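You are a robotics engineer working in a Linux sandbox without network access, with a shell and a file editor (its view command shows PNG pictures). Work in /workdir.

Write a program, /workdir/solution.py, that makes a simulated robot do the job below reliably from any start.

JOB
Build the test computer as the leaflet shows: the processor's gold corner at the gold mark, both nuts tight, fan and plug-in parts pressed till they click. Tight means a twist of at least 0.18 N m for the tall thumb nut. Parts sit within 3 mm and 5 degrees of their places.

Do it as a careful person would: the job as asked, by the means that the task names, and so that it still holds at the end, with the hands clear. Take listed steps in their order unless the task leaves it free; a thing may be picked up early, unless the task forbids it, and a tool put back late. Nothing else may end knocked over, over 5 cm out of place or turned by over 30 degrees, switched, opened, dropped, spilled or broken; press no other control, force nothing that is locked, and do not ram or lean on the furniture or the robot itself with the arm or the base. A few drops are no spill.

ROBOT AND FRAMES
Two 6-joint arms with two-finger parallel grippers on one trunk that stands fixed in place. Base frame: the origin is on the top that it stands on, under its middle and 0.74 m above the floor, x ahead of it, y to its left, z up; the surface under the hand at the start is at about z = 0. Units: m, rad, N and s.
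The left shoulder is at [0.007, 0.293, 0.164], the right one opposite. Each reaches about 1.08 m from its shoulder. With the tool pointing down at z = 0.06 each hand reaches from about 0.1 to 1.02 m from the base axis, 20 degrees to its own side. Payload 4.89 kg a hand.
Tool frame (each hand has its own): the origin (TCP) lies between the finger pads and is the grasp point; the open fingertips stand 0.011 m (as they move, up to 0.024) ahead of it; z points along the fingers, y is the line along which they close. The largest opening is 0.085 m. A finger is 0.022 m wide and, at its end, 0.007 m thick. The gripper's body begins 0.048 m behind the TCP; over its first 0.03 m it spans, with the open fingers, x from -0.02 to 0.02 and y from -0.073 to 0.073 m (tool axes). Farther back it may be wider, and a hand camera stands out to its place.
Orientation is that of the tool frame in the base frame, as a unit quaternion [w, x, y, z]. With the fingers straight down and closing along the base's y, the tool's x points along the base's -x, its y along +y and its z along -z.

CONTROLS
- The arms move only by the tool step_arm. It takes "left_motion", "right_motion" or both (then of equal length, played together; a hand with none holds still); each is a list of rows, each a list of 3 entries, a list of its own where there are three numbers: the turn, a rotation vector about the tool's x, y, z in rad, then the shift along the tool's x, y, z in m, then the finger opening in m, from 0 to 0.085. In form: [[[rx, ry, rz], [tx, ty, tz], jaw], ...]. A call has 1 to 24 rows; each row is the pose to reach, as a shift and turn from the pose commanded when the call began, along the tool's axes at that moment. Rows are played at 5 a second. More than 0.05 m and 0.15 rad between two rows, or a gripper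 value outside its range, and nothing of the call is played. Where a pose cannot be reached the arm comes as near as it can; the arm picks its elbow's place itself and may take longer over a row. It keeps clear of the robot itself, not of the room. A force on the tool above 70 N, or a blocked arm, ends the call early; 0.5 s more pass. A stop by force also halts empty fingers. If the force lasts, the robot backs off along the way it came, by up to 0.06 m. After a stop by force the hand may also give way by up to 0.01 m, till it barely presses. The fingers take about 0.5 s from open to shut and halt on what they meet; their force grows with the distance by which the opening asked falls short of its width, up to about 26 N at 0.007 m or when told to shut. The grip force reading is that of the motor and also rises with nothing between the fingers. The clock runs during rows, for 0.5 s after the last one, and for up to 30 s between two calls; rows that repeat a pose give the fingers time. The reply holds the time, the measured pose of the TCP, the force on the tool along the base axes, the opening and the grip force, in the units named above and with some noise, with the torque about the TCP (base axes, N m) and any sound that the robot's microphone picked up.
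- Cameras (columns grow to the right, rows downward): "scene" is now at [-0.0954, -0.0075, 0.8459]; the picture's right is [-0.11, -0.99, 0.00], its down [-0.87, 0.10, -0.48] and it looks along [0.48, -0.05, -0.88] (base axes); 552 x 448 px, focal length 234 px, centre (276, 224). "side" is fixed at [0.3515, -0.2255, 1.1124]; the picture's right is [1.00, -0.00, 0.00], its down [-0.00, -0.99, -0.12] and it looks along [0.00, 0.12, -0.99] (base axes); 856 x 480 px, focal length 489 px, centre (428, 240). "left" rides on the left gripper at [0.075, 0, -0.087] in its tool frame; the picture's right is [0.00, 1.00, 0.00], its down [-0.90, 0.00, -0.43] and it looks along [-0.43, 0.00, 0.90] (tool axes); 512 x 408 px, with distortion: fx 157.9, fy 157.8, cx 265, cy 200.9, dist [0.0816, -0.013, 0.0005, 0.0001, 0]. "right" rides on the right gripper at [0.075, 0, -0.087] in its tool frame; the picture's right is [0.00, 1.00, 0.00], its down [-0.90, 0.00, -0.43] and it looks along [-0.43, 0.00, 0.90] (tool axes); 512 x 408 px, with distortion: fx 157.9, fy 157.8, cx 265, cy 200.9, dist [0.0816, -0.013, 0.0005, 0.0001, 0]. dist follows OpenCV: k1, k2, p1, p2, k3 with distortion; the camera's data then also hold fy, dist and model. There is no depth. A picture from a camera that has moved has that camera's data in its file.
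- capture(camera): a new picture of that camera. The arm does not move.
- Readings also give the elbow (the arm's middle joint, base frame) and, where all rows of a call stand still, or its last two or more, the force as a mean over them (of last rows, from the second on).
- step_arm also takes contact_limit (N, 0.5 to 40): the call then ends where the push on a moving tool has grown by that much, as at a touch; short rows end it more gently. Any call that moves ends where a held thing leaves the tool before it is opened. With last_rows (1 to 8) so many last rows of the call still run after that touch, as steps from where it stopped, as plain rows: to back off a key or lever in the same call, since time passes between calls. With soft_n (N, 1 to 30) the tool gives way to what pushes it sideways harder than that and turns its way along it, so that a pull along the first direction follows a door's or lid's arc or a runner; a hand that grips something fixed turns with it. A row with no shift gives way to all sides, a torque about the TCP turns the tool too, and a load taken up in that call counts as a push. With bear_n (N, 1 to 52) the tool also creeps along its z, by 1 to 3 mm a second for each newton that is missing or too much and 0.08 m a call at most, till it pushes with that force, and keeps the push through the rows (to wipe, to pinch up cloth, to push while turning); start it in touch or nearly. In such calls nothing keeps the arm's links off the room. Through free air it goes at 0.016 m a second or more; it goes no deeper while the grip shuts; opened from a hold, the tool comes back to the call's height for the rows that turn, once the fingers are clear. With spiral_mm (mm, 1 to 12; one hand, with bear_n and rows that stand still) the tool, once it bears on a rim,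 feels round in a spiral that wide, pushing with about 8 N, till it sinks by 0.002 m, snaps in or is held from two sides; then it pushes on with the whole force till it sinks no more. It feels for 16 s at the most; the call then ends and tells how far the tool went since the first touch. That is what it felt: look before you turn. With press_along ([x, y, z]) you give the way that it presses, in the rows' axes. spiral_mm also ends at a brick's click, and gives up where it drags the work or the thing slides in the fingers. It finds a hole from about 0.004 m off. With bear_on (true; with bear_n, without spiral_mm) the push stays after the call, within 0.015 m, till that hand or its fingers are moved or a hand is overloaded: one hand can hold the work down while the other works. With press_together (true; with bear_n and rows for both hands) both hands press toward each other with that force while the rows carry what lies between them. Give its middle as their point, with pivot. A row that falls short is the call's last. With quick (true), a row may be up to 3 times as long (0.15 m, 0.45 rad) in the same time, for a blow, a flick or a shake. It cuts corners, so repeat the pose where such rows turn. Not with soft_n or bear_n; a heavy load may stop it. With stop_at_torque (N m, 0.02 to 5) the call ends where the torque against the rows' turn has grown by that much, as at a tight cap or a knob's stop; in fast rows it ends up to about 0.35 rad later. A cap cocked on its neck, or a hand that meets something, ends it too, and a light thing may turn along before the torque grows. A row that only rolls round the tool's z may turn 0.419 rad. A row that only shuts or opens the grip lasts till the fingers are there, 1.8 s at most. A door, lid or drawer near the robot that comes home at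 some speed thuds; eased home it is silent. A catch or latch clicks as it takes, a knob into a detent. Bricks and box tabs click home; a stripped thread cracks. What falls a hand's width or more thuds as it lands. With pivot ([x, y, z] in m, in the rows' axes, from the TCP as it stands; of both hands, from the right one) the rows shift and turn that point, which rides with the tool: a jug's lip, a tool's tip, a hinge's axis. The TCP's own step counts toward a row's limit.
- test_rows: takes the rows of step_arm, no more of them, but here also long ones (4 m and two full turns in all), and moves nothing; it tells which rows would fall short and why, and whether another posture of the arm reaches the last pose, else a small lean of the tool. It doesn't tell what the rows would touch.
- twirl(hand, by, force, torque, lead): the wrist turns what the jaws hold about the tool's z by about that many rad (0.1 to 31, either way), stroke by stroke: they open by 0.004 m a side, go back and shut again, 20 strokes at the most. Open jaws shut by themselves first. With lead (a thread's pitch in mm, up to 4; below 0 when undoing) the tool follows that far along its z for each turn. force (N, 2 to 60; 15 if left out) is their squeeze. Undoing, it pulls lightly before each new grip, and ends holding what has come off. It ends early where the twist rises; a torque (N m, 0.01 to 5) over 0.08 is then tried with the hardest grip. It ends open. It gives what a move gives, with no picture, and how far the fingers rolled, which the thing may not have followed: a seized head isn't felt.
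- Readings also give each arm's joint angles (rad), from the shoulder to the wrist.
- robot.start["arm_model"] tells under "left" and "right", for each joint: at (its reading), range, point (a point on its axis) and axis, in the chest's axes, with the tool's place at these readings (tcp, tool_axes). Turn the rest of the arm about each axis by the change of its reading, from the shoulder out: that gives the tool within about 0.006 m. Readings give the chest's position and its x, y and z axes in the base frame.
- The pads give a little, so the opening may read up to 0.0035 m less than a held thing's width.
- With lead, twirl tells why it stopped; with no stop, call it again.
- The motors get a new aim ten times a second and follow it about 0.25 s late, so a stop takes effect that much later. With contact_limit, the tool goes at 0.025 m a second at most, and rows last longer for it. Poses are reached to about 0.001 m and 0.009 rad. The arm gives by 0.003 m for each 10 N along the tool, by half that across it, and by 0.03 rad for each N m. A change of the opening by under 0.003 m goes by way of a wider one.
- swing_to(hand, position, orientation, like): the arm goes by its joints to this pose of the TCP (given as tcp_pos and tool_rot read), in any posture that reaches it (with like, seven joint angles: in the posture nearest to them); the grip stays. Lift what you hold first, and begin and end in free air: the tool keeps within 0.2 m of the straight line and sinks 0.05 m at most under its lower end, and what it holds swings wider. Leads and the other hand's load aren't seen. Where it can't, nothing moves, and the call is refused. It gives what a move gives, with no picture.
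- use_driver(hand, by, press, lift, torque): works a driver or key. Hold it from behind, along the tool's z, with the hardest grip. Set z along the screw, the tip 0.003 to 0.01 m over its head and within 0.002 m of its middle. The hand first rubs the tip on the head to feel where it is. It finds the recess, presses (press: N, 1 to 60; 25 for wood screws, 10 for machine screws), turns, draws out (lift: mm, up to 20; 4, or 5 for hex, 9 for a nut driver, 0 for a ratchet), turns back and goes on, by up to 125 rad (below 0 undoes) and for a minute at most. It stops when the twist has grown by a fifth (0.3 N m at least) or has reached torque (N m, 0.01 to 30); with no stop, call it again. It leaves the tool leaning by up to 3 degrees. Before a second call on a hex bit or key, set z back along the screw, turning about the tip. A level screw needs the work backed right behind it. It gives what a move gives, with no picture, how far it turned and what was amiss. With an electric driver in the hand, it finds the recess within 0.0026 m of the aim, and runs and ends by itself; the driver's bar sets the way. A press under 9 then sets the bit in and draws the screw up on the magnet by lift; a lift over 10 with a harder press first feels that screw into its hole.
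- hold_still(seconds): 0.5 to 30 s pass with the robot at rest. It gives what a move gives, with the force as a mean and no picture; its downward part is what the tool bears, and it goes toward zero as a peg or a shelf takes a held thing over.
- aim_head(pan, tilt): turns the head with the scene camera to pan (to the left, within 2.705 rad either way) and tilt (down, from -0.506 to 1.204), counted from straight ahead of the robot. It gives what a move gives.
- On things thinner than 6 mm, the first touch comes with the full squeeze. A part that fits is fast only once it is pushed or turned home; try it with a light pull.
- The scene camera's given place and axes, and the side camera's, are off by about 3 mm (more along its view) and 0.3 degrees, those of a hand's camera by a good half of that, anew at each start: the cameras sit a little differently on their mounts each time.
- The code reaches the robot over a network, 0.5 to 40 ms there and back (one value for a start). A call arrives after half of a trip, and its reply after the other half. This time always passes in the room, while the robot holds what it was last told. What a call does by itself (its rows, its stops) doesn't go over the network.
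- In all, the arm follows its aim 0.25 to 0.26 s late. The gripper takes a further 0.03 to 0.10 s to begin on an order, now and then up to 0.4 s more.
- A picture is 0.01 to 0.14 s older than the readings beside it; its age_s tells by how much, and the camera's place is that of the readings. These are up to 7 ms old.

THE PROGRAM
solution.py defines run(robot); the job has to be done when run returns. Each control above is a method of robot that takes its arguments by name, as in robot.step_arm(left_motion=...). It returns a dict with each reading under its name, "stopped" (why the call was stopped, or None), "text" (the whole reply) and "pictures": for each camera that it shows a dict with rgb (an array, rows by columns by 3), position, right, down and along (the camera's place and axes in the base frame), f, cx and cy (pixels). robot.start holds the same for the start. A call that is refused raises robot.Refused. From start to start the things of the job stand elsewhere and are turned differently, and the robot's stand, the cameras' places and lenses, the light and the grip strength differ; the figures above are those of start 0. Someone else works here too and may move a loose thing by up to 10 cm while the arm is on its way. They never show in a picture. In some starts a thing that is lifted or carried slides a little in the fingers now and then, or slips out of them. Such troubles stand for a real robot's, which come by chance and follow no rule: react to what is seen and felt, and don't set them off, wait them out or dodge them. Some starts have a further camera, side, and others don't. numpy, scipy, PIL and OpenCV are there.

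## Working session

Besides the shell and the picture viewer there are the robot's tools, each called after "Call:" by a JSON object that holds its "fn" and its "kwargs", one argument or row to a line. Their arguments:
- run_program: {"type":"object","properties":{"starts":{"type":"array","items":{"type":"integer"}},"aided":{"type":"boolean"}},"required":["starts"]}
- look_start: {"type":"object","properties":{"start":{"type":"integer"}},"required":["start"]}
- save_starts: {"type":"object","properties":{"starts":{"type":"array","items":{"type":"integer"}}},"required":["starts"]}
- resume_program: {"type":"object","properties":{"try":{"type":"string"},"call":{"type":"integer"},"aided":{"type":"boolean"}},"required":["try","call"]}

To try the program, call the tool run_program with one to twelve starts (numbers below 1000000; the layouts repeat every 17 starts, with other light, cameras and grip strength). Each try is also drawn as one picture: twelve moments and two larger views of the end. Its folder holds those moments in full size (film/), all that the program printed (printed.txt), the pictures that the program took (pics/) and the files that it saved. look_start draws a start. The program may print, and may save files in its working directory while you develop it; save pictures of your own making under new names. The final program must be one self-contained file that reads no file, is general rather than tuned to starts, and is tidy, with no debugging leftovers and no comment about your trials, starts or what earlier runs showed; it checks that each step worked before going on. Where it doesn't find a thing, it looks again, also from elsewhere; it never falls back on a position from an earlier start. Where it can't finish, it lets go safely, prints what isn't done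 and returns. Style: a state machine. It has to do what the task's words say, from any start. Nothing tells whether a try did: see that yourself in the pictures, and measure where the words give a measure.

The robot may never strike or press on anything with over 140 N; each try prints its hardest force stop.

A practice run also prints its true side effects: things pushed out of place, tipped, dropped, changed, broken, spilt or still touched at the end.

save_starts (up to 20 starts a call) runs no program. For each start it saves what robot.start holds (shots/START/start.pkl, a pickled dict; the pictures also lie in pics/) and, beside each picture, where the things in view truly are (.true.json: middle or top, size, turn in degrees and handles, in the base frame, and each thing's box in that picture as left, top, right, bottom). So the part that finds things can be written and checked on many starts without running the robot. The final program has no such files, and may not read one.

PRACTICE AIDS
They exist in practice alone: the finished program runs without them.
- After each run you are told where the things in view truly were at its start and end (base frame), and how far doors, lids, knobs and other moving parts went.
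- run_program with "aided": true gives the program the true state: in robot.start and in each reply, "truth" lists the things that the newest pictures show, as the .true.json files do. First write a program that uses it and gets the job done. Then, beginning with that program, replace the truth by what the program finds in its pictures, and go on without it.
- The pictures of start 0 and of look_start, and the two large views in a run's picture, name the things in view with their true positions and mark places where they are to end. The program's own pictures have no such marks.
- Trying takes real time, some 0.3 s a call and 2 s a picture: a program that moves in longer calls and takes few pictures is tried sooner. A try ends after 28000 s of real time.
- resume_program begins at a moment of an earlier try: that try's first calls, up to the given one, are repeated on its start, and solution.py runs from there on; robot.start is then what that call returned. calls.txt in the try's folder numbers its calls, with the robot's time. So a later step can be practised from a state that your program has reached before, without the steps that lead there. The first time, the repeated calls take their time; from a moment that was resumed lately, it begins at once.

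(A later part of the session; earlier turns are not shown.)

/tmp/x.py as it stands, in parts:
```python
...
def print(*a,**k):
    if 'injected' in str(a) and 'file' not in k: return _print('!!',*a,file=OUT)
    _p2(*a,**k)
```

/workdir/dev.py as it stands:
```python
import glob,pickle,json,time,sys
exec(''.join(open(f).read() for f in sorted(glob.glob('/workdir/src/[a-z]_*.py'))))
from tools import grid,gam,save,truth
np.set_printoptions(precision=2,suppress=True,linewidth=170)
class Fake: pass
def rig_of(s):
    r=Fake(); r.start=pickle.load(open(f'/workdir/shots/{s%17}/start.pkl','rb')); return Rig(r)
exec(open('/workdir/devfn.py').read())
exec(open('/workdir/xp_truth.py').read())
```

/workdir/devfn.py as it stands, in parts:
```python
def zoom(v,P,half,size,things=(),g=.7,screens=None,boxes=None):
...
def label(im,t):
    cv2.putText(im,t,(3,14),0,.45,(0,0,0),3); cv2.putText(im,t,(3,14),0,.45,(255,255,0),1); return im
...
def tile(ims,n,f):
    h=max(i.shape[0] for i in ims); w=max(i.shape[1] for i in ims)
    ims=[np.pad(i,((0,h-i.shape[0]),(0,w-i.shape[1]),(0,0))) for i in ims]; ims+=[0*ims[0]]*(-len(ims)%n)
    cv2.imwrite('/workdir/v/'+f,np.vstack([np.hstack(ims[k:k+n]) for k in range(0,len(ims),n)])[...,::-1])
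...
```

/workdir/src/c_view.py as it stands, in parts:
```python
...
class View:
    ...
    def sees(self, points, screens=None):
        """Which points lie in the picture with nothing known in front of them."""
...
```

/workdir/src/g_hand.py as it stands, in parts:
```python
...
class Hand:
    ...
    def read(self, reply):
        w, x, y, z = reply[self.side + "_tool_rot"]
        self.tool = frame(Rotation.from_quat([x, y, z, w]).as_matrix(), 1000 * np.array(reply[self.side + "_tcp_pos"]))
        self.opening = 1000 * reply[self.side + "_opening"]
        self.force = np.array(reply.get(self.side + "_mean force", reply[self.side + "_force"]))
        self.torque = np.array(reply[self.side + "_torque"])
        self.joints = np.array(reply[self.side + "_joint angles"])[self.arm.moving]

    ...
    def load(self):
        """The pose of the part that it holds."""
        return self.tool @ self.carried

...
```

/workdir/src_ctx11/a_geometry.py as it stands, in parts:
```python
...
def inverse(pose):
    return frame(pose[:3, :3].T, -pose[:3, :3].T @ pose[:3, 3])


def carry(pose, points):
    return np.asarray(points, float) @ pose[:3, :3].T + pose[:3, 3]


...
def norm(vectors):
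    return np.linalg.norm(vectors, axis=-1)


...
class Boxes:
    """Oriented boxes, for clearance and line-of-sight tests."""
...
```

```bash
cd /workdir && cat src/f_find.py; W=150 M=1 sh lg.sh 024_start27 'INJECT processor' | grep -v '^ #' | head -90
```

```text
# ----------------------------------------------------------------------------
# Finding things
# ----------------------------------------------------------------------------

def middles_of(shape, poses):
    return poses[..., :3, :3] @ shape.middle + poses[..., :3, 3]


def in_range(shape, points, views):
    """For each view and point: does the view count? Distant ones do only where few near ones are clear."""
    local = np.array([carry(inverse(view.pose), points) for view in views])
    distances = np.where(local[..., 2] > 0.45 * norm(local), norm(local), np.inf)
    clear = [view.clear.take(view.cells(some)[1]) for view, some in zip(views, local)]
    return distances <= np.clip(np.sort(np.where(clear, distances, np.inf), 0)[:3][-1], 320 + max(shape.size), 470)


def likeness(shape, poses, views, blur=0.7, count=90, screens=None):
    """For each of many poses: how much the views look as if the shape were there. About 1 is a good likeness."""
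    middles = middles_of(shape, poses)
    _, _, usual_length, usual_area = shape.sketch(np.argmax(abs(DIRECTIONS) @ (1 / shape.size)), count)
    evidence, weights, best_seen = np.zeros(len(poses)), np.full(len(poses), 0.03), np.zeros(len(poses))
    for view, counts in zip(views, in_range(shape, middles, views)):
        chosen = np.nonzero(counts)[0]
        for some in np.array_split(chosen, len(chosen) // 500 + 1) if len(chosen) else []:
            local = (inverse(view.pose) @ poses[some])[:, :3].astype(np.float32)
            sights = np.einsum("ni,nij->nj", view.eye - middles[some], poses[some, :3, :3])
            directions, which = np.unique(np.argmax(sights.astype(np.float32) @ DIRECTIONS.T, 1), return_inverse=True)
            points, colours, lengths, areas = (np.array(many)[which] for many in zip(*(shape.sketch(k, count) for k in directions)))
            points = local[:, :, :3] @ points + local[:, :, 3:]
            spots, cells = view.cells(points)
            shown = view.clear.take(cells)
            if screens is not None:
                shown = shown * (points[:, 2] < view.depths(screens).take(cells) + 2)
            on_edges, on_faces, outside = (slice(0, count), slice(2 * count, 3 * count), slice(3 * count, None))
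            along = (spots[:, count:2 * count] - spots[:, on_edges]) ** 2
            edges = (shown[:, on_edges] * (view.grain(blur).take(cells[:, on_edges]) * along.conj()).real / (abs(along) + 1e-6)).mean(1)
            faces, beside = ((shown[:, where] * view.colours.take(cells[:, where] * view.colours.shape[2] + colour)).mean(1, dtype=np.float32)
                             for where, colour in ((on_faces, colours), (outside, shape.colour)))
            edges_seen, faces_seen = shown[:, on_edges].mean(1), shown[:, on_faces].mean(1)
            score = (1.6 * (edges - 0.1 * edges_seen) * np.sqrt(lengths / usual_length)
                     + (faces - 0.45 * faces_seen - 0.4 * beside) * np.sqrt(areas / usual_area))
            weight = (200 / norm(middles[some] - view.eye)) ** 2 * edges_seen
            evidence[some] += weight * np.maximum(score, 0.3 * score)
            weights[some] += weight * edges_seen
            best_seen[some] = np.maximum(best_seen[some], edges_seen)
    return evidence / weights * np.minimum(1, best_seen / 0.35)


def jiggled(poses, pivot, slack, axes=SAME[:3, :3]):
    """Each pose shifted and turned by chance about its own pivot point, along the given axes."""
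    steps = CHANCE.normal(size=(len(poses), 2, 3)) * np.reshape(slack, (2, 3)) * CHANCE.uniform(0.1, 1.3, (len(poses), 2, 1))
    moved = poses.copy()
    moved[:, :3, :3] = Rotation.from_rotvec(steps[:, 1] @ axes.T, degrees=True).as_matrix() @ poses[:, :3, :3]
    moved[:, :3, 3] += (poses[:, :3, :3] - moved[:, :3, :3]) @ pivot + steps[:, 0] @ axes.T
    return moved


def climb(shape, crowds, views, slack, cost=None, screens=None, pivot=None, axes=SAME[:3, :3]):
    """Improve rival crowds of poses by ever smaller chance steps, dropping the worse crowds on the way.

    Returns pairs of a merit (the likeness less the cost) and a pose, the best first.
    """
    pivot = shape.middle if pivot is None else pivot
    for scale, blur, count, keep, rivals in ((1, 2.2, 36, 24, 10), (0.6, 1.2, 60, 16, 5), (0.25, 0.7, 90, 8, 5)):
        young = np.array(crowds)
        crowds, scores = young[:, :0], np.zeros((len(young), 0))
        for generation in range(5):
            flat = young.reshape(-1, 4, 4)
            merit = likeness(shape, flat, views, blur, count, screens) - (cost(flat) if cost else 0)
            crowds, scores = np.concatenate([crowds, young], 1), np.c_[scores, merit.reshape(len(young), -1)]
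            best = np.arange(len(young))[:, None], np.argsort(-scores, 1)[:, :keep]
            crowds, scores = crowds[best], scores[best]
            parents = crowds[:, np.arange(120 + 500 // len(crowds)) % crowds.shape[1]]
            young = jiggled(parents.reshape(-1, 4, 4), pivot, np.multiply(slack, scale * 0.85 ** generation), axes).reshape(parents.shape)
        middles = middles_of(shape, crowds[:, 0])
        outdone = ((norm(middles[:, None] - middles) < 12) & (scores[:, 0] > scores[:, :1])).sum(1)
        leading = np.argsort(0.15 * outdone ** 2 - scores[:, 0])[:rivals]
        crowds, scores = crowds[leading], scores[leading]
    return list(zip(scores[:, 0], crowds[:, 0]))


class Floor:
    """A map of how high the known things reach, in cells of 2 mm; without overhangs that leave the given headroom."""

    def __init__(self, things, headroom=np.inf):
        self.heights = np.zeros((800, 800), np.float32)
        for corners in sorted(things.corners(), key=lambda corners: corners[:, 2].max()):
            if corners[:, 2].min() < 75 and corners[:, 2].max() > 0:
                outline = cv2.convexHull((corners[:, 1::-1] / 2 + 400).round().astype(np.int32))
                covered = cv2.fillConvexPoly(np.zeros(self.heights.shape, np.uint8), outline, 1) > 0
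                self.heights[covered & (self.heights > corners[:, 2].min() - headroom)] = corners[:, 2].max()
        self.heights = cv2.erode(self.heights, np.ones((3, 3)))

    def under(self, x, y):
        return self.heights[tuple(np.clip(value / 2 + 400.5, 0, 799).astype(np.int32) for value in (x, y))]

    def sunk(self, shape, poses):
        """How far the shape would have to rise to rest on the things."""
        hull = shape.edges[::len(shape.edges) // 100 + 1, :3].T.astype(np.float32)
        x, y, z = np.moveaxis(poses[:, :3, :3].astype(np.float32) @ hull + poses[:, :3, 3:].astype(np.float32), 1, 0)
        return (self.under(x, y) - z).max(1)


def toppling(design, poses):
    """What speaks against poses in which the part would fall over."""
    return 0 if design.rolls else 0.5 * np.clip(design.leanings(poses).min(-1) / 40 - 1, 0, 1)


def search(design, views, things, places, usual, cost):
    """The likeliest poses of a part that lies at one of the places, each with its merit.

    usual: the likeliest of its ways to rest; cost: gives what else speaks against poses.
    """
    shape = design.shape
    floor, roofs = Floor(things, min(shape.size)), Floor(things)
    places = places[floor.under(places[:, 0], places[:, 1]) < 90]
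    middles = places + (floor.under(places[:, 0], places[:, 1]) + 0.6 * min(shape.size))[:, None] * Z
    hints, witnesses = np.zeros((2, len(places))), np.zeros(len(places))
    for view, counts in zip(views, in_range(shape, middles, views)):
        busy = np.minimum(1, 6 * cv2.blur(abs(view.grain(0.7)), (21, 21)))
        tinted = np.minimum(1, 2 * cv2.blur(view.colours[..., shape.colour].astype(np.float32), (11, 11)))
        layers = np.dstack([busy * tinted, view.clear, cv2.erode(view.clear, np.ones((15, 15)))]).astype(np.float32)
        values = view.sample(layers, view.project(middles)).T
        hints += values[:2] * (200 / norm(middles - view.eye)) ** 3
        witnesses += values[2] * counts
    odds = ((hints[0] / (hints[1] + 0.1)) ** 2 + 1e-4) * np.where(witnesses > 1.5, 1, 1e-6)  # in one view alone, flat things deceive
    count = 15000 + 3 * len(places)

    shares = np.where(np.arange(len(design.rests)) == usual, 1, 0.3)
    poses = np.array(design.rests)[CHANCE.choice(len(shares), count, p=shares / shares.sum())]
    tilts = CHANCE.normal(size=(count, 3)) * (1, 1, 0) * CHANCE.choice((0, 0, 10, 30), (count, 1))
    spins = Rotation.from_rotvec(CHANCE.uniform(0, 360, (count, 1)) * Z, degrees=True) * Rotation.from_rotvec(tilts, degrees=True)
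    poses[:, :3, :3] = spins.as_matrix() @ poses[:, :3, :3]
    poses[:, :3, 3] = places[CHANCE.choice(len(places), count, p=odds / odds.sum())] - poses[:, :3, :3] @ shape.middle
    poses[:, :2, 3] += CHANCE.uniform(-2.5, 2.5, (count, 2))
    poses[:, 2, 3] += np.concatenate([ground.sunk(shape, some) for some, ground
                                      in zip(np.array_split(poses, count // 2000), itertools.cycle((floor, roofs, floor)))])

    scores, middles, crowds = likeness(shape, poses, views, 2.2, 20, things) - cost(poses, 2.2), middles_of(shape, poses), []
    for _ in range(6 + min(20, len(places) // 200)):
        near = np.nonzero(norm(middles - middles[np.argmax(scores)]) < 6 + 0.15 * max(shape.size))[0]
        crowds.append(poses[np.resize(near[np.argsort(-scores[near])], 100)])
        scores[near] -= 0.25

    def oddness(poses):
        aloft = np.maximum(middles_of(shape, poses)[:, 2] - 30, 0)
        unsupported = np.minimum(abs(floor.sunk(shape, poses)), abs(roofs.sunk(shape, poses)))
        return 0.05 * np.clip(unsupported - 0.7, 0, 8) + 0.006 * aloft + toppling(design, poses) + cost(poses, 1.2)

    return climb(shape, crowds, views, (4, 4, 4, 10, 10, 10), oddness, things)


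def best_of(shape, poses, views):
    """The likeness and the pose of the likeliest among many."""
    scores = likeness(shape, np.array(poses), views, 2.2, 120)
    return scores.max(), poses[np.argmax(scores)]


def sharpness(shape, pose, views, screens):
    """The share of sharp edges in the half of the shape that has fewest; chance likenesses rest on one side."""
    points, _, _, lengths, clarity, places = map(np.concatenate, zip(*(trace(view, shape, pose, 1.5, screens) for view in views)))
    sharp, whole = lengths * (clarity * np.exp(-0.5 * (places / 0.7) ** 2)).max(1), lengths.sum() + 1
    halves = np.c_[points > shape.middle, points <= shape.middle]
    return ((sharp @ halves + 0.1 * sharp.sum()) / (lengths @ halves + 0.1 * whole)).min()


def goldness(pose, views):
    """How yellow the processor's gold corner would be at this pose."""
    colours = [view.sample(view.rgb, view.project(carry(pose, GOLD_CORNER))).mean(0) / view.hand.white + 0.05 for view in views]
    return sum(np.log(red / blue) for red, _, blue in colours)


def legibility(shape, pose, views, screens):
    """Above 0 where the views show print at the places that this pose gives it, below 0 where those are plain."""
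    score = 0.0
    for (grid, normal), view in itertools.product(shape.prints, views):
        grid = carry(pose, grid)
        facing = unit(view.eye - grid.mean((0, 1))) @ pose[:3, :3] @ normal
        seen = view.sees(grid.reshape(-1, 3), screens).reshape(grid.shape[:2])
        colours = np.where(seen[..., None], np.log(view.sample(view.rgb, view.project(grid)) + 15), np.nan)
        bends = np.concatenate([norm(one[:-4] - 2 * one[2:-2] + one[4:]).ravel() for one in (colours, colours.swapaxes(0, 1))])
        if facing > 0.15 and np.isfinite(bends).sum() > 10:
            score += facing * seen.mean() * np.clip(np.nanmean(bends) / 0.1 - 1.8, -1, 1)
    return score


def pin_marks(pose, views, screens):
    """From 0 to 1, how clearly the views show two thin lines where this pose has the buzzer's pins, however it has rolled."""
    angles = np.radians(np.arange(0, 360, 10))
    points = carry(pose, [(3.9 * np.cos(angle), 3.9 * np.sin(angle), z) for angle in angles for z in range(2, 7)])
    marks = 0
    for view in views:
        pixels = view.project(points)
        across = view.project(points + unit(np.cross(pose[:3, 2], points - view.eye))) - pixels
        lines = view.sample(view.rgb, pixels[:, None] + across[:, None] * np.arange(-3, 3.1, 0.5)[:, None], cv2.INTER_CUBIC)
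        left, middle, right = lines[:, :5], lines[:, 4:9], lines[:, 8:]
        ridge = np.sqrt(np.maximum(((middle - left) * (middle - right)).mean(-1), 0)) / (middle.mean(-1) + 40)
        seen = view.sees(points, BUZZER.shape.boxes[:1].at(pose) + screens)
        marks += np.where(seen[:, None], np.minimum(ridge / 0.12, 1), 0.3).reshape(len(angles), 5, 5).mean(1).max(1)
    return marks.reshape(2, -1).min(0).max() / len(views)


def levelled(design, pose):
    """The pose turned about its top till the part would rest on level ground."""
    up = pose[:3, :3] @ max((rest[2, :3] for rest in design.rests), key=lambda up: up @ pose[2, :3])
    top = carry(pose, design.middle) + up * (abs(up @ pose[:3, :3]) @ design.size) / 2
    return shift(*top) @ turn(unit(np.cross(up, Z)), np.degrees(np.arccos(min(1, up[2])))) @ shift(*-top) @ pose


def grid_of(middle, half_x, half_y):
    return np.array([(middle[0] + x, middle[1] + y, 0) for x in spread(-half_x, half_x, 5) for y in spread(-half_y, half_y, 5)])
 INJECT processor [35 28 62]
!! processor: injected drop
recover processor #54 t101
find processor #56 t103
 guesses processor [226 85 24] [217 49 32]
inspect processor #64 t110
 measure processor 1.09 [0.2 -0.5 0.6 -0.9 0.7 0.1] [1.05, 1.03] tilt 172 e-t[0.1 0.3 -0] y-101 t172
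 measure processor 1.09 [-0.1 0.1 -0.1 -0.4 -0.7 -0.3] [1.05, 1.03] tilt 172 e-t[0.1 0.3 -0] y-101 t172
 measure processor 1.11 [-0.2 0.1 -0.2 0.8 -0.4 0.1] [1.05, 1.06] tilt 172 e-t[0.1 0.3 -0] y-101 t172
 measure processor 0.12 [0.1 0 0.3 -0.5 -0.7 0.2] [0.09, 0.14] tilt 8 e-t[0.6 0.4 3.5] y-101 t172
 measure processor 0.11 [0.1 0 0.3 -0.5 -0.7 0.2] [0.09, 0.11] tilt 8 e-t[0.6 0.4 3.5] y-101 t172
 measure processor 1.07 [0 0 0 0 0 0] [1.03, 1.02] tilt 172 e-t[0.1 0.3 -0] y-101 t172
 cred 1.07 doubt 0.00 [226.1 84.3 25] tilt 172 e-t[0.1 0.3 -0] y-101 t172
judge processor #68 t120
 l w38 o44 c7.7+6.9 tip[8 0 2] z[0.3 0 0.9] y[0 -1 0] -> -
 measure processor 1.01 [0 0 0 0.3 -0.3 -0.1] [1.04, 1.01, 0.85] tilt 172 e-t[0.1 0.4 -0.1] y-101 t172
set_down processor #76 t139
inspect processor #81 t151
 measure processor 1.59 [0.1 0.3 -2.2 0.1 0.1 -0.6] [1.47, 1.69] tilt 180 e-t[-0.2 0.9 -0] y90 t180
 measure processor 1.59 [-0.1 0.2 0.2 -1.1 -0.8 -0.1] [1.47, 1.70] tilt 180 e-t[-0.2 0.9 -0] y90 t180
 measure processor 1.66 [-0.2 0.2 0.3 0 -1 0.5] [1.49, 1.80] tilt 180 e-t[-0.2 0.9 -0] y90 t180
 measure processor 0.61 [0 0 0 0 0 0] [0.46, 0.75] tilt 0 e-t[-0.2 0.9 3.2] y90 t180
 measure processor 0.55 [0 0 0 0 0 0] [0.43, 0.66] tilt 0 e-t[-0.2 0.9 3.2] y90 t180
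 measure processor 1.56 [0 0 0 0 0 0] [1.36, 1.75] tilt 180 e-t[-0.2 0.9 -0] y90 t180
 cred 1.48 doubt 0.00 [372.8 -32.1 10] tilt 180 e-t[-0.2 0.9 -0] y90 t180
judge processor #86 t162
 r w38 o54 c8.3+5.2 tip[0 0 4] z[0 0 1] y[0 -1 0] -> -
 measure processor 1.56 [0 0 -0.1 0 0 0] [1.35, 1.76, 1.52] tilt 180 e-t[-0.2 0.8 -0.1] y90 t180
set_down processor #95 t181
inspect processor #101 t202
 measure processor 1.43 [0.2 0.2 0.5 -0.1 -0.1 0] [1.43, 1.40] tilt 180
 measure processor 1.43 [0.1 -0.2 0 0.8 1.8 -0.3] [1.43, 1.40] tilt 180
 measure processor 1.43 [0.1 0 -0.4 0.4 0.7 -0.5] [1.43, 1.40] tilt 180
 measure processor 0.48 [-0.1 0 0.2 0 0 0] [0.44, 0.51] tilt 0
 measure processor 0.42 [-0.1 0 0.2 0 0 0] [0.36, 0.47] tilt 0
 measure processor 1.39 [0 0 0 0 0 0] [1.35, 1.41] tilt 180
 cred 1.17 doubt 0.00 [458 -416.8 2.3] tilt 180
judge processor #106 t214
 r w38 o54 c9.3+4.7 tip[-8 0 4] z[0 0 1] y[0 -1 0] -> -
 measure processor 1.41 [0.1 0 -0.1 0 0 -0] [1.36, 1.43, 1.38] tilt 180
set_down processor #116 t237
inspect processor #120 t245
 measure processor 1.41 [0.2 0.1 -0.3 0 0.1 -0.8] [1.57, 1.24] tilt 180 e-t[0.2 0.6 -0.1] y-90 t180
 measure processor 1.41 [0.1 0.1 0.1 0.8 1.9 -0.6] [1.57, 1.24] tilt 180 e-t[0.2 0.6 -0] y-90 t180
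 measure processor 1.43 [0.1 0 -0.2 -0.5 0.9 0] [1.63, 1.22] tilt 180 e-t[0.2 0.6 -0] y-90 t180
 measure processor 0.50 [0 0 0.1 0 0 0] [0.60, 0.40] tilt 0 e-t[0.2 0.7 3.3] y-90 t180
 measure processor 0.47 [0 0 0.1 0 0 0] [0.59, 0.34] tilt 0 e-t[0.2 0.7 3.3] y-90 t180
 measure processor 1.41 [0 0 0 0 0 0] [1.61, 1.20] tilt 180 e-t[0.2 0.6 -0] y-90 t180
 cred 1.22 doubt 0.00 [488.2 -316.4 2] tilt 180 e-t[0.2 0.6 -0] y-90 t180
judge processor #124 t250
 r w38 o54 c11.1+2.6 tip[0 0 2] z[0 0 1] y[0 1 0] -> -
 measure processor 1.43 [-0.1 0 -0.2 0 0 -0.1] [1.60, 1.24, 1.40] tilt 180 e-t[0.1 0.6 -0.2] y-90 t180
set_down processor #133 t270
inspect processor #137 t276
 measure processor 1.42 [-0.1 0 0.6 0.1 0 -0.1] [1.20, 1.62] tilt 180 e-t[0.7 0.7 0.3] y-90 t180
 measure processor 1.47 [0 0.2 0.1 0.7 0.3 -0.2] [1.27, 1.65] tilt 178 e-t[0.7 0.6 0.1] y-90 t180
 measure processor 1.48 [0 0.2 -0.3 -0.5 -1 0.1] [1.28, 1.66] tilt 178 e-t[0.7 0.6 0.1] y-90 t180
 measure processor 0.51 [-0.1 0.1 0.4 0 0 0] [0.35, 0.66] tilt 0 e-t[0.6 0.8 3.9] y-90 t180
 measure processor 0.47 [-0.1 0.1 0.4 0 0 0] [0.37, 0.57] tilt 0 e-t[0.6 0.8 3.9] y-90 t180
 cred 1.17 doubt 0.00 [487.7 -316.3 2.3] tilt 180 e-t[0.7 0.7 0.3] y-90 t180
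judge processor #141 t283
 r w38 o54 c8.3+4.0 tip[0 0 4] z[0 0 1] y[0 1 0] -> -
 measure processor 1.43 [-0.2 -0.2 -0.8 0 0 0] [1.28, 1.52, 1.45] tilt 180 e-t[0.4 0.5 -0.5] y-90 t180
set_down processor #151 t304
inspect processor #155 t310
 measure processor 1.44 [0.4 0.1 1 -0.2 0 -0] [1.23, 1.64] tilt 180 e-t[0.1 0.7 0.3] y-90 t180
 measure processor 1.44 [0.1 0.2 0.5 0.9 1.5 0.2] [1.22, 1.64] tilt 180 e-t[0.1 0.7 0.3] y-90 t180
 measure processor 1.44 [0.1 0 0 0 1.6 -0.1] [1.23, 1.63] tilt 180 e-t[0.1 0.7 0.3] y-90 t180
 measure processor 0.48 [-0.1 0.1 0.3 0 0 0.1] [0.35, 0.60] tilt 0 e-t[0 0.8 3.8] y-90 t180
 measure processor 0.44 [-0.1 0.1 0.3 0 0 0.1] [0.30, 0.57] tilt 0 e-t[0 0.8 3.8] y-90 t180
 cred 1.18 doubt 0.00 [488.1 -316.3 2.3] tilt 180 e-t[0.1 0.7 0.3] y-90 t180
judge processor #159 t317
 r w38 o54 c8.3+4.1 tip[0 0 4] z[0 0 1] y[0 1 0] -> -
 measure processor 1.46 [0 0 0 0 0 0] [1.22, 1.64, 1.48] tilt 180 e-t[0 0.7 0.3] y-90 t180
set_down processor #168 t337
inspect processor #172 t343
 measure processor 1.44 [-0.1 0.2 0 0 -0.1 0.2] [1.26, 1.61] tilt 180 e-t[-0.2 0.2 0.1] y-90 t180
 measure processor 1.45 [0.2 0.1 0.5 1.1 2.7 0.6] [1.26, 1.62] tilt 180 e-t[-0.2 0.2 0.1] y-90 t180
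 measure processor 1.44 [0 0 -0.2 -0.2 0.7 0] [1.26, 1.61] tilt 180 e-t[-0.2 0.2 0.1] y-90 t180
 measure processor 0.52 [-0.1 0.1 0.2 0 0 0] [0.39, 0.63] tilt 0 e-t[-0.3 0.3 3.6] y-90 t180
 measure processor 0.49 [-0.1 0.1 0.2 0 0 0] [0.38, 0.60] tilt 0 e-t[-0.3 0.3 3.6] y-90 t180
 cred 1.21 doubt 0.00 [486.8 -316.8 2.1] tilt 180 e-t[-0.2 0.2 0.1] y-90 t180
judge processor #176 t350
 r w38 o54 c8.3+4.5 tip[0 0 4] z[0 0 1] y[0 1 0] -> -
 measure processor 1.45 [0 0 0.1 0 0 -0] [1.27, 1.60, 1.42] tilt 180 e-t[-0.2 0.2 0.2] y-90 t180
set_down processor #185 t370
inspect processor #189 t376
 measure processor 1.32 [0.4 0.3 0.3 -0.2 0 0] [1.01, 1.62] tilt 180
 measure processor 1.32 [0.1 0.3 0.4 1.3 1.8 0.1] [1.01, 1.62] tilt 180
 measure processor 1.32 [0.1 0.3 0.4 1.3 1.5 0.2] [1.01, 1.62] tilt 180
```

```bash
cd /workdir && W=150 sh lg.sh 024_start17 'INJECT memory module 4' 'GIVEUP' | grep -v '^ #' | grep -v '^judge' | head -70; echo; W=150 sh lg.sh 024_start23 'INJECT memory module 3' 'GIVEUP' | grep -v '^ #' | grep -v '^judge'| head -50
```

```text
 INJECT memory module 4 [11 -162 79]
!! memory module 4: injected drop
recover memory module 4 #1196 t1999
find memory module 4 #1198 t2001
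 guesses memory module 4 [328 -340 23] [340 -337 28]
inspect memory module 4 #1208 t2007
 cred 0.87 doubt 0.00 [327.9 -341.3 23] tilt 137 e-t[-0.1 -0.3 0] y90 t141
 - -> -
drag memory module 4 #1213 t2016
inspect memory module 4 #1220 t2030
 cred 1.11 doubt 0.00 [326.8 -338.9 21.2] tilt 130 e-t[-0.2 -0.9 -0.8] y90 t132
 - -> -
drag memory module 4 #1224 t2032
inspect memory module 4 #1230 t2046
 cred 0.87 doubt 0.00 [324.2 -335.4 25] tilt 103 e-t[-1.8 2.6 3] y90 t132
 - -> -
drag memory module 4 #1234 t2048
inspect memory module 4 #1241 t2061
 cred 1.12 doubt 0.00 [323.7 -340 22.1] tilt 134 e-t[-0.3 0 0.1] y90 t135
 - -> -
drag memory module 4 #1245 t2064
inspect memory module 4 #1251 t2077
 cred 1.07 doubt 0.00 [314.4 -338.8 22.4] tilt 132 e-t[0.4 0.2 0.4] y90 t132
 - -> -
drag memory module 4 #1255 t2079
inspect memory module 4 #1261 t2093
 cred 0.71 doubt 0.00 [332 -338.8 21.7] tilt 130 e-t[8 -0.8 -0.3] y90 t132
 cred 1.10 doubt 0.00 [324.2 -338.9 21.4] tilt 129 e-t[0.2 -0.9 -0.6] y90 t132
 - -> -
drag memory module 4 #1269 t2099
inspect memory module 4 #1275 t2113
 cred 1.00 doubt 0.00 [323.9 -338.8 22.1] tilt 132 e-t[-0.1 -0.8 0.1] y90 t132
 - -> -
drag memory module 4 #1280 t2116
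inspect memory module 4 #1286 t2131
 cred 0.92 doubt 0.00 [297.3 -338.3 22.1] tilt 131 e-t[0.3 -0.3 0.1] y90 t132
 - -> -
drag memory module 4 #1291 t2134
inspect memory module 4 #1298 t2148
 cred 0.42 doubt 0.00 [322 -332.5 26.6] tilt 104
 cred 0.85 doubt 0.00 [297.1 -335.5 25.1] tilt 103 e-t[0.1 2.5 3.1] y90 t132
 - -> -
drag memory module 4 #1306 t2155
inspect memory module 4 #1312 t2170
 cred 0.74 doubt 0.00 [293.3 -336.8 27] tilt 103 e-t[-1.7 4.2 4] y90 t138
 cred 1.05 doubt 0.00 [295.2 -340.9 22.9] tilt 135 e-t[0.2 0.1 -0.1] y90 t138
 - -> -
drag memory module 4 #1320 t2178
inspect memory module 4 #1326 t2192
 cred 0.88 doubt 0.00 [296.4 -335.6 25.2] tilt 103 e-t[1.4 2.4 3.2] y90 t132
 - -> -
drag memory module 4 #1330 t2196
inspect memory module 4 #1336 t2209
 cred 1.08 doubt 0.00 [293.4 -340.2 22.6] tilt 134 e-t[0.4 -0.2 0.6] y90 t136
give_up memory module 4 #1340 t2212

 INJECT memory module 3 [8 -138 76]
!! memory module 3: injected drop
recover memory module 3 #1449 t2360
find memory module 3 #1451 t2361
 guesses memory module 3 [323 -335 26] [306 -335 25] [338 -335 26]
inspect memory module 3 #1462 t2368
 cred 0.80 doubt 0.00 [325.8 -338.7 15] tilt 95 e-t[-0.2 -1.7 -5] y-90 t48
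 - -> -
drag memory module 3 #1467 t2376
inspect memory module 3 #1473 t2391
 cred 0.79 doubt 0.00 [321.9 -341.3 24.5] tilt 101 e-t[-3.1 -4.3 4.5] y-90 t48
 - -> -
drag memory module 3 #1477 t2397
inspect memory module 3 #1484 t2412
 cred 1.07 doubt 0.00 [314.3 -341.4 24.7] tilt 101 e-t[0.3 -4.4 4.7] y-90 t47
 - -> -
drag memory module 3 #1490 t2415
inspect memory module 3 #1497 t2429
 cred 0.82 doubt 0.00 [325.7 -347.7 21.5] tilt 103 e-t[2.7 -9.7 1.5] y-90 t45
 - -> -
drag memory module 3 #1503 t2433
inspect memory module 3 #1510 t2446
 cred 1.22 doubt 0.00 [323.3 -340.6 18.8] tilt 81 e-t[0.3 -3.6 -1.2] y-90 t48
 - -> -
drag memory module 3 #1514 t2449
inspect memory module 3 #1520 t2462
 cred 1.03 doubt 0.00 [322.6 -340.5 19.1] tilt 80 e-t[-0.4 -3.5 -0.9] y-90 t48
 - -> -
drag memory module 3 #1524 t2466
inspect memory module 3 #1531 t2479
 cred 1.06 doubt 0.00 [322.8 -342 22] tilt 125 e-t[-0.2 -5 2] y-90 t47
 - -> -
drag memory module 3 #1536 t2483
inspect memory module 3 #1543 t2497
 cred 1.14 doubt 0.00 [325.4 -340.3 17.9] tilt 78 e-t[-1.6 -3.3 -2.1] y-90 t48
 - -> -
drag memory module 3 #1548 t2500
inspect memory module 3 #1555 t2514
 cred 0.91 doubt 0.00 [327.7 -341.3 24.6] tilt 101 e-t[0.7 -4.3 4.6] y-90 t48
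 - -> -
drag memory module 3 #1561 t2519
inspect memory module 3 #1568 t2533
 cred 1.21 doubt 0.00 [330.2 -336.7 20.3] tilt 48 e-t[3.2 0.3 0.3] y-90 t48
 - -> -
drag memory module 3 #1573 t2537
inspect memory module 3 #1579 t2552
 cred 1.02 doubt 0.00 [320.2 -335.6 26.3] tilt 65 e-t[-2.8 2.4 6.3] y-90 t44
 - -> -
drag memory module 3 #1585 t2556
inspect memory module 3 #1592 t2570
```

View /workdir/runs/024_start33/film.png

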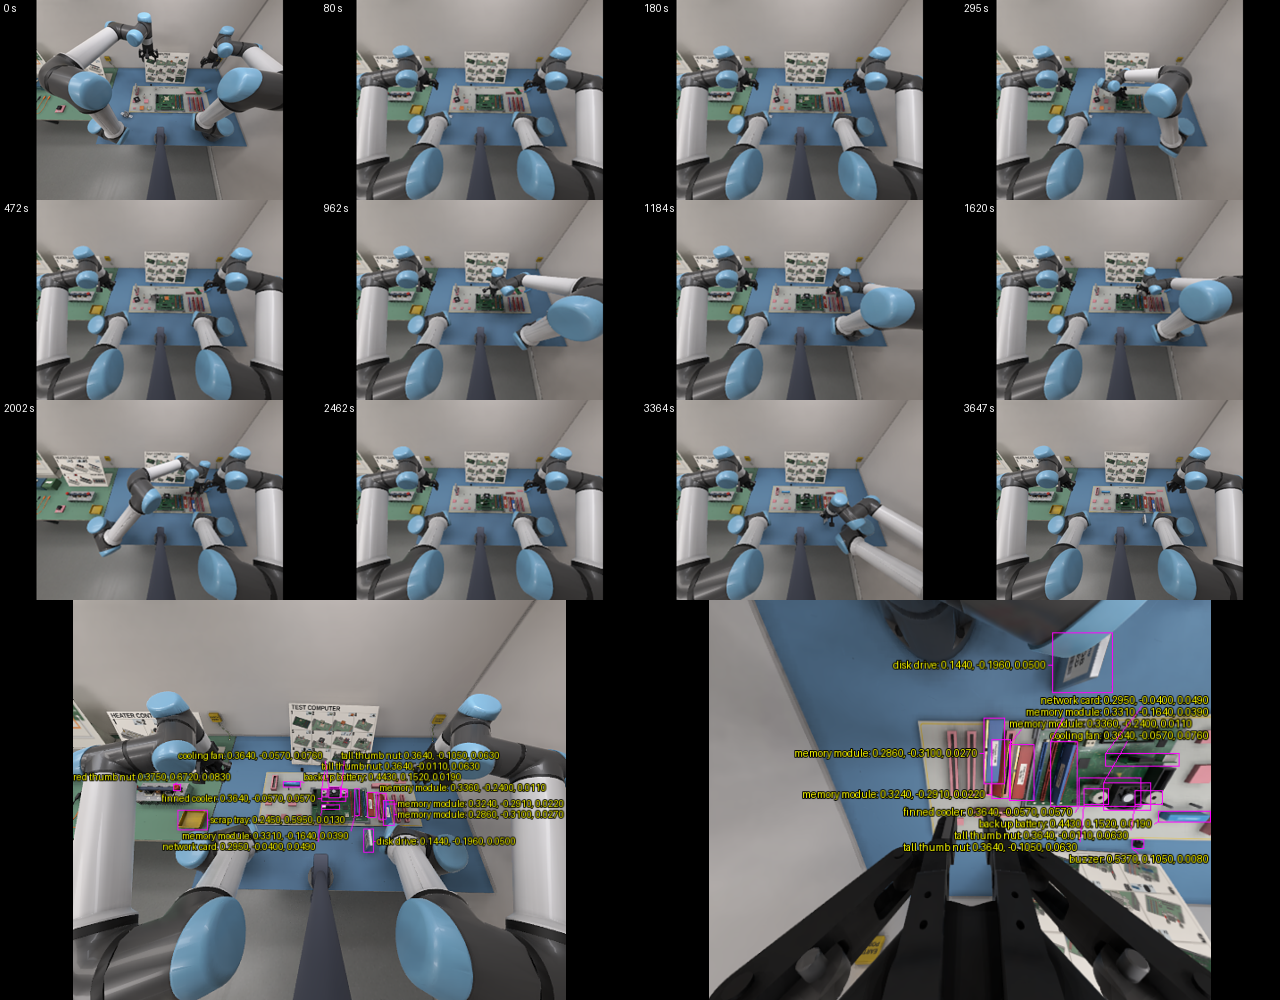

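```bash
cd /workdir && f(){ W=130 sh lg.sh "$@" | grep -v '^ #' | grep -v '^judge' | grep -v '^inspect' ; }; f 024_start23 'INJECT memory module 4' 'GIVEUP' | head -16; echo;  f 024_start33 'INJECT memory module 1' 'GIVEUP' | head -22; echo;  f 024_start33 'INJECT memory module 3' 'GIVEUP' | head -24; echo; f 024_start33 'INJECT memory module 4' 'GIVEUP' | head -24; echo; f 024_start33 'find buzzer|inspect buzzer' 'GIVEUP' | head -30
```

```text
 INJECT memory module 4 [10 -203 81]
!! memory module 4: injected drop
recover memory module 4 #1620 t2602
find memory module 4 #1622 t2604
 guesses memory module 4 [317 -374 27] [300 -375 26] [334 -374 26]
 cred 1.05 doubt 0.00 [316.9 -375 27] tilt 84 e-t[-0.1 0 1] y-90 t85
 - -> -
drag memory module 4 #1636 t2620
 cred 1.02 doubt 0.00 [316.5 -374.7 26.4] tilt 82 e-t[0.5 -0.7 0.4] y-90 t85
 - -> -
drag memory module 4 #1646 t2637
 cred 1.21 doubt 0.00 [316.8 -372.8 26.4] tilt 82 e-t[-0.2 0.2 0.4] y-90 t85
 - -> -
drag memory module 4 #1656 t2653
 cred 0.21 doubt 0.00 [316.1 -396.2 23.9] tilt 0
find memory module 4 #1666 t2671

 INJECT memory module 1 [2 -55 82]
!! memory module 1: injected drop
recover memory module 1 #585 t1072
find memory module 1 #587 t1074
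 guesses memory module 1 [335 -228 18] [321 -219 32] [346 -226 27]
 cred 1.11 doubt 0.00 [334.6 -233.1 16.1] tilt 63 e-t[-0.4 -0.1 0.1] y-90 t64
 - -> -
drag memory module 1 #602 t1095
 cred 1.27 doubt 0.00 [337.4 -234.6 15.6] tilt 68 e-t[-0.6 0.4 0.6] y-90 t66
 - -> -
drag memory module 1 #612 t1113
 cred 1.28 doubt 0.00 [337.6 -235.5 15.2] tilt 76 e-t[-0.4 -0.5 0.2] y-90 t66
 - -> -
drag memory module 1 #622 t1130
 cred 1.24 doubt 0.00 [337 -235 15.1] tilt 65 e-t[0 0 0.1] y-90 t66
 - -> -
drag memory module 1 #632 t1147
 cred 1.33 doubt 0.00 [336.8 -235.1 15.6] tilt 68 e-t[-0.2 -0.1 0.6] y-90 t66
 - -> -
drag memory module 1 #643 t1166
 cred 1.33 doubt 0.00 [336.7 -235.5 15.5] tilt 69 e-t[-0.3 -0.5 0.5] y-90 t67
 - -> -

 INJECT memory module 3 [7 -138 74]
!! memory module 3: injected drop
recover memory module 3 #762 t1359
find memory module 3 #764 t1360
 guesses memory module 3 [313 -287 25] [335 -231 22] [326 -291 24] [316 -225 36]
 cred 0.35 doubt 0.00 [327 -286.3 29.3] tilt 0 e-t[2 4.7 4.3] y91 t180
 cred 0.59 doubt 0.00 [324.6 -289.8 24] tilt 5 e-t[-0.4 1.2 -1] y91 t180
find memory module 3 #782 t1380
 cred 1.20 doubt 0.00 [335 -235.8 15.3] tilt 70 e-t[0 0.2 0.3] y-90 t67
 - -> -
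drag memory module 3 #786 t1387
 cred 1.08 doubt 0.00 [336.8 -238 13.3] tilt 90 e-t[-0.2 0 0.3] y180 t90
 - -> -
drag memory module 3 #796 t1409
 cred 0.89 doubt 0.00 [336.4 -238.2 12.3] tilt 90 e-t[0.4 -0.2 -0.7] y-93 t81
 - -> -
drag memory module 3 #806 t1432
 cred 0.97 doubt 0.00 [329.8 -238.4 11.5] tilt 90 e-t[-6.2 -0.4 -1.5] y-92 t80
 - -> -
drag memory module 3 #816 t1455
!! memory module 3: there is no room above it
recover memory module 3 #816 t1455
 cred 1.04 doubt 0.00 [336.3 -231.6 15] tilt 102 e-t[0.3 6.4 2] y-92 t80
 - -> -

 INJECT memory module 4 [2 -118 81]
!! memory module 4: injected drop
recover memory module 4 #918 t1640
find memory module 4 #920 t1642
 guesses memory module 4 [333 -303 27]
 cred 1.11 doubt 0.00 [333 -308.7 26.9] tilt 90 e-t[0 0.3 -0.1] y91 t90
 r w34 o50 c7.4+3.2 tip[-18 4 16] z[0 1 -0] y[0 0 1] -> l w6 o22 c5.6+3.5 tip[18 0 9] z[0 0 -1] y[0 1 0] PASS
!! memory module 4: the fingers met something
recover memory module 4 #945 t1680
 cred 1.36 doubt 0.00 [332.9 -308.8 26.4] tilt 90 e-t[-0.1 0.2 -0.6] y91 t90
 l w34 o50 c10.4+8.1 tip[34 2 16] z[-0.3 0.9 -0] y[0 0 1] -> r w6 o22 c1.6+1.8 tip[0 0 9] z[0 0 -1] y[0 1 0] PASS
!! memory module 4: the fingers did not close on it as they should
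recover memory module 4 #959 t1714
 cred 1.21 doubt 0.00 [332.5 -311 26.7] tilt 90 e-t[-0.5 0 -0.3] y94 t90
 l w34 o50 c10.4+7.1 tip[34 2 16] z[-0.3 0.9 -0] y[0 0 -1] -> r w6 o22 c1.6+1.8 tip[0 0 9] z[0 0 -1] y[0 1 0] PASS
!! memory module 4: the fingers did not close on it as they should
recover memory module 4 #979 t1758
 cred 1.23 doubt 0.00 [332.1 -315 26.5] tilt 90 e-t[0.1 0 -0.5] y104 t90
 l w34 o50 c12.5+5.6 tip[51 3 16] z[-0.3 0.9 -0] y[0 0 1] -> r w6 o22 c1.6+1.8 tip[0 0 9] z[0 0 -1] y[0 1 0] PASS
drag memory module 4 #985 t1767
 cred 1.06 doubt 0.00 [285.6 -316.1 26.3] tilt 90 e-t[0.6 -0.1 -0.7] y91 t90
 l w34 o40 c12.5+6.9 tip[51 3 16] z[-0.3 0.9 -0] y[0 0 1] -> r w6 o22 c1.6+1.8 tip[0 0 9] z[0 0 -1] y[0 1 0] PASS
!! memory module 4: the fingers met something
recover memory module 4 #1005 t1814

 cred -0.10 doubt 0.00 [359.6 256.4 56.5] tilt 19
find buzzer #1182 t2150
 guesses buzzer
 guesses buzzer [246 -295 16] [364 -87 28] [367 -23 30]
 cred 0.36 doubt 0.00 [253.1 -296.2 14.3] tilt 83
 cred 0.43 doubt 0.00 [252 -295.4 15.8] tilt 90
find buzzer #1228 t2224
 cred -0.05 doubt 0.00 [365.7 -88.4 29] tilt 75
find buzzer #1232 t2234
 cred -0.06 doubt 0.00 [366.9 -24.6 29.7] tilt 108
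find buzzer #1236 t2239
 guesses buzzer [311 -33 32]
 cred 0.22 doubt 0.00 [294.6 -34.3 28.2] tilt 100
find buzzer #1265 t2288
 guesses buzzer
 guesses buzzer [246 -295 16]
 cred 0.37 doubt 0.00 [241.3 -299.4 17.2] tilt 110
 cred 0.37 doubt 0.00 [242.1 -299.6 17.7] tilt 127
find buzzer #1325 t2387
 guesses buzzer [311 -113 30]
 cred 0.37 doubt 0.00 [316.7 -111.3 16.5] tilt 65
 cred 0.34 doubt 0.00 [316.6 -110.2 14.9] tilt 65
 - -> -
drag buzzer #1365 t2453
 cred 0.29 doubt 0.00 [308.3 -107.2 31] tilt 54
find buzzer #1376 t2485
!! buzzer: it is not to be seen
give_up buzzer #1376 t2485
```

```bash
cd /workdir && for r in runs/01[4-9]* runs/02[0-2]*; do [ -f $r/detail.txt ] && awk -v r=$r '/^[a-z]/{st=$0} /^!!.*(slipped|not seen in the fingers|stopped on its way|moved too far)/{print r, st, "|", $0}' $r/detail.txt | cut -c6-150; done | grep -v 022_start15 | head -60; sed -n 1,135p src/d_models.py | grep -n -A22 'def kit_shape'
```

```text
018_start13 hand_over network card #181 t290 real377 | !! network card: the right hand was stopped on its way
018_start13 hand_over network card #185 t304 real388 | !! network card: the right hand was stopped on its way
018_start13 hand_over network card #188 t312 real395 | !! network card: the right hand was stopped on its way
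018_start13 hand_over network card #190 t317 real399 | !! network card: the right hand was stopped on its way
018_start13 hand_over network card #192 t321 real401 | !! network card: the right hand was stopped on its way
018_start13 hand_over network card #194 t326 real405 | !! network card: the right hand was stopped on its way
018_start13 hand_over network card #196 t330 real409 | !! network card: the right hand was stopped on its way
018_start13 hand_over network card #198 t336 real414 | !! network card: the right hand was stopped on its way
018_start13 hand_over network card #200 t341 real418 | !! network card: the right hand was stopped on its way
018_start13 hand_over network card #202 t346 real422 | !! network card: the right hand was stopped on its way
018_start13 hand_over network card #204 t353 real429 | !! network card: the right hand was stopped on its way
018_start13 hand_over network card #206 t359 real434 | !! network card: the right hand was stopped on its way
018_start13 hand_over network card #208 t363 real437 | !! network card: the right hand was stopped on its way
018_start2 grasp memory module 2 #79 t143 real236 | !! memory module 2: it has slipped in the fingers, or out of them
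018_start2 approach memory module 4 #212 t333 real432 | !! memory module 4: the right hand was stopped on its way
018_start2 hand_over buzzer #351 t595 real669 | !! buzzer: the right hand was stopped on its way
019_start1 grasp memory module 1 #287 t553 real562 | !! memory module 1: it has slipped in the fingers, or out of them
020_start4 grasp nut 1 #154 t265 real369 | !! nut 1: it has slipped in the fingers, or out of them
020_start4 set_down nut 1 #162 t276 real379 | !! nut 1: the left hand was stopped on its way
020_start4 grasp nut 1 #392 t631 real738 | !! nut 1: it has slipped in the fingers, or out of them
020_start4 grasp nut 1 #660 t1130 real1222 | !! nut 1: it has slipped in the fingers, or out of them
021_start14 hand_over buzzer #823 t1592 real2318 | !! buzzer: it has moved too far in the fingers to be passed on
021_start2 carry_over memory module 4 #402 t863 real1566 | !! memory module 4: the left hand was stopped on its way
022_start14 grasp memory module 4 #462 t836 real794 | !! memory module 4: it has slipped in the fingers, or out of them
022_start14 hand_over buzzer #602 t1082 real995 | !! buzzer: it has moved too far in the fingers to be passed on
022_start16 find cooler #127 t217 real260 | !! cooler: the left hand was stopped on its way
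022_start16 find buzzer #569 t1021 real910 | !! buzzer: the left hand was stopped on its way
44:def kit_shape():
45-    """The kitting board with its holders."""
46-    shape = Shape(step=4.0, face_step=20.0).box(around(45, 300), around(0, 760), (0, 8), GREY, weight=0.5)
47-    shape.box((-90, 90), (-130, 130), (8, 18), weight=0)
48-    for i, j in CORNERS:
49-        shape.box(sorted((91 * i, 97 * i)), sorted((105 * j, 137 * j)), (8, 22), weight=0)
50-        shape.box(sorted((65 * i, 97 * i)), sorted((131 * j, 137 * j)), (8, 22), weight=0)
51-    holders = [(10, 225, 39.5, 39.5, 17.6), (10, 340, 31.6, 31.6, 17.5), (-65, 330, 15.7, 23.6, 19), (120, 325, 84, 26.6, 28),
52-               (105, -215, 17, 96.5, 30), (140, -320, 24, 59, 12.3)] + [(-15, -190 - 40 * k, 145.5, 18, 22) for k in range(4)]
53-    for x, y, length, width, top in holders:
54-        shape.box(around(x, length), around(y, width), (8, top))
55-    for y in (190, 260):
56-        shape.box(around(-65, 26), around(y, 26), (8, 18), weight=0)
57-    for y in (190, 250):
58-        shape.cylinder(85, y, 2.8, (8, 26.6))
59-    return shape
60-
61-
62-LEAN = turn(Y, 27)
63-
64-
65-def leaflet_shape():
66-    """The leaflet, which leans back on a strut; the origin is the middle of its foot."""
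```

```bash
cd /workdir && cat a9.py | head -40; sed -n 1,60p bm.py | cut -c1-220; cat bs.py | cut -c1-220
```

```text
exec(open('/workdir/bm.py').read().split("if __name__")[0])
V,rig,d=load('022_start15'); first=[v for v in V if v.tag.startswith('survey')][2:]
P=np.array([353,-6,28.]); shape=BUZZER.shape
def N(*ns): return [v for v in V if v.log['n'] in ns]
W=N(677); cell=cell_of(rig,W[0]); p=cell.bench.parts[11]
G=shift(352,0,30)@frame(axes_from([-.4,-.9,.2],Z))@shift(*-shape.middle)
for W in (N(665,689),N(663,665,687,689),N(665,689,655,677)):
    p.pose=G; t=time.time(); c=cell.recognise(p,W); print(c,p.middle,p.pose[:3,2],time.time()-t)
t=time.time(); print([(T@MOUNT)[:3,3]-P for T in viewpoints(rig.left,cell.bench,p,[])],time.time()-t)
print([(T@MOUNT)[:3,3]-P for T in viewpoints(rig.left,cell.bench,p,N(665,689))],[v.eye-P for v in N(665,689)])
for W in pairs(V)[:14]:
    cell=cell_of(rig,W[0]); p=next(p for p in cell.bench.parts if p.name==W[0].tag[8:]); t=time.time()
    print(p.name,[(v.eye-p.middle).round(0) for v in W],[((T@MOUNT)[:3,3]-p.middle).round(0) for T in viewpoints(W[0].hand,cell.bench,p,[])],'%.1f'%(time.time()-t))
"""collect true and phantom recognitions from logged runs"""
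exec(open('/workdir/dev.py').read())
NAMES={'processor':'salvaged processor','copper block':'copper block','cooler':'finned cooler','nut':'tall thumb nut','fan':'cooling fan','memory module':'memory module','network card':'network card','buzzer':'buzzer','b
def tname(p): return NAMES[p.name.rstrip(' 1234')]
def truth_near(W,p,T):
    m=carry(T,p.design.middle); ts=[t for v in W for t in v.log['truth'] or [] if t['name']==tname(p)]
    return min([(norm(np.array(t['centre'])*1e3-m),k,t) for k,t in enumerate(ts)],default=(999,0,None))[::2]
def pairs(V):
    out=[]
    for a,b in zip(V,V[1:]):
        if a.tag==b.tag and a.tag.startswith('inspect') and not (out and out[-1][1] is a): out.append((a,b))
    return out
def cell_of(rig,v):
    cell=Cell.__new__(Cell); cell.rig=rig; cell.hands=rig.hands; cell.bench=bench_of(v); cell.first_views=[]; return cell
if __name__=='__main__':
  for run in sys.argv[1:]:
    V,rig,d=load(run); out=[]; seen=[]
    for W in pairs(V):
        W=list(W); cell=cell_of(rig,W[0]); p=next(p for p in cell.bench.parts if p.name==W[0].tag[8:]); here=p.middle
        others=[] if cell.bench.stowed(p,p.pose) else cell.guesses(p,W,grid_of(p.middle,20,20),.03,False)[:2]
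        m,T=cell.measure_near(p,p.pose,W,others); dist,t=truth_near(W,p,T)
        out.append((W[0].log['n'],cell.bench.parts.index(p),T,m,dist,t))
        if all(norm(here-s)>25 for s in seen):
            seen.append(here)
            for k in CHANCE.choice((0,1,2,3,5,6,7,10,11,12,13),3,replace=False):
                cell=cell_of(rig,W[0]); q=cell.bench.parts[k]
                if q.pose is not None and norm(q.middle-here)<130 or q.design is p.design: continue
                q.pose=None; q.fitted=False
                for G in cell.guesses(q,W,grid_of(here,55,55),.05,False)[:1]:
                    m,T=cell.measure_near(q,G,W); dist,t=truth_near(W,q,T); out.append((W[0].log['n'],k,T,m,dist,t))
    pickle.dump(out,open(f'/workdir/bm/{run}.pkl','wb')); print(run,len(out),flush=True)
"""take_stock benchmark"""
exec(open('/workdir/bm.py').read().split("if __name__")[0])
_s=search; R={}
def search(design,*a):
    r=_s(design,*a); R[design]=r; return r
for run in sys.argv[1:]:
    V,rig,d=load(run); W=[v for v in V if v.tag.startswith('survey')][2:]; cell=cell_of(rig,V[len(W)+2]); b=cell.bench; b.board=b.kit
    for p in b.parts: p.fitted=False
    t=time.time(); cell.take_stock(W); out=[]
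    for p in b.parts:
        if p.holder is None:
            c=[(m,truth_near(W,p,T)[0],T) for m,T in R[p.design]]; w=max([x for x in c if x[1]>25],key=lambda x:x[0],default=(0,0,SAME))
            out.append('%s %s %.2f/%.2f'%(p.name[:3],'NONE' if p.pose is None else '%.0f'%truth_near(W,p,p.pose)[0],max([x[0] for x in c if x[1]<25],default=0),w[0])+(str(carry(inverse(b.kit)@w[2],p.design.middle).round(
    print(run,*out,'%.0fs'%(time.time()-t),flush=True)
```

```bash
cd /workdir && export OMP_NUM_THREADS=1 OPENBLAS_NUM_THREADS=1; head -c 2500 dev.py; cat > a1.py <<'E'
exec(open('/workdir/bm.py').read().split("if __name__")[0])
V,rig,d=load('024_start33'); P=np.array([537,105,8.])
W=[v for v in V if (v.tag.startswith('survey') or v.tag.startswith('find buzzer'))]
ims=[]
for v in W:
    l=carry(inverse(v.pose),P)
    if l[2]>.45*norm(l) and norm(l)<420 and v.sees(P[None],Boxes())[0]:
        ims.append(label(zoom(v,P,40,150),'%d %.0f'%(v.log['n'],norm(l))))
print(len(ims)); tile(ims[:32],8,'a.png')
E
python3 a1.py
```

```text
import glob,pickle,json,time,sys
exec(''.join(open(f).read() for f in sorted(glob.glob('/workdir/src/[a-z]_*.py'))))
from tools import grid,gam,save,truth
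np.set_printoptions(precision=2,suppress=True,linewidth=170)
class Fake: pass
def rig_of(s):
    r=Fake(); r.start=pickle.load(open(f'/workdir/shots/{s%17}/start.pkl','rb')); return Rig(r)
exec(open('/workdir/devfn.py').read())
exec(open('/workdir/xp_truth.py').read())
23
```

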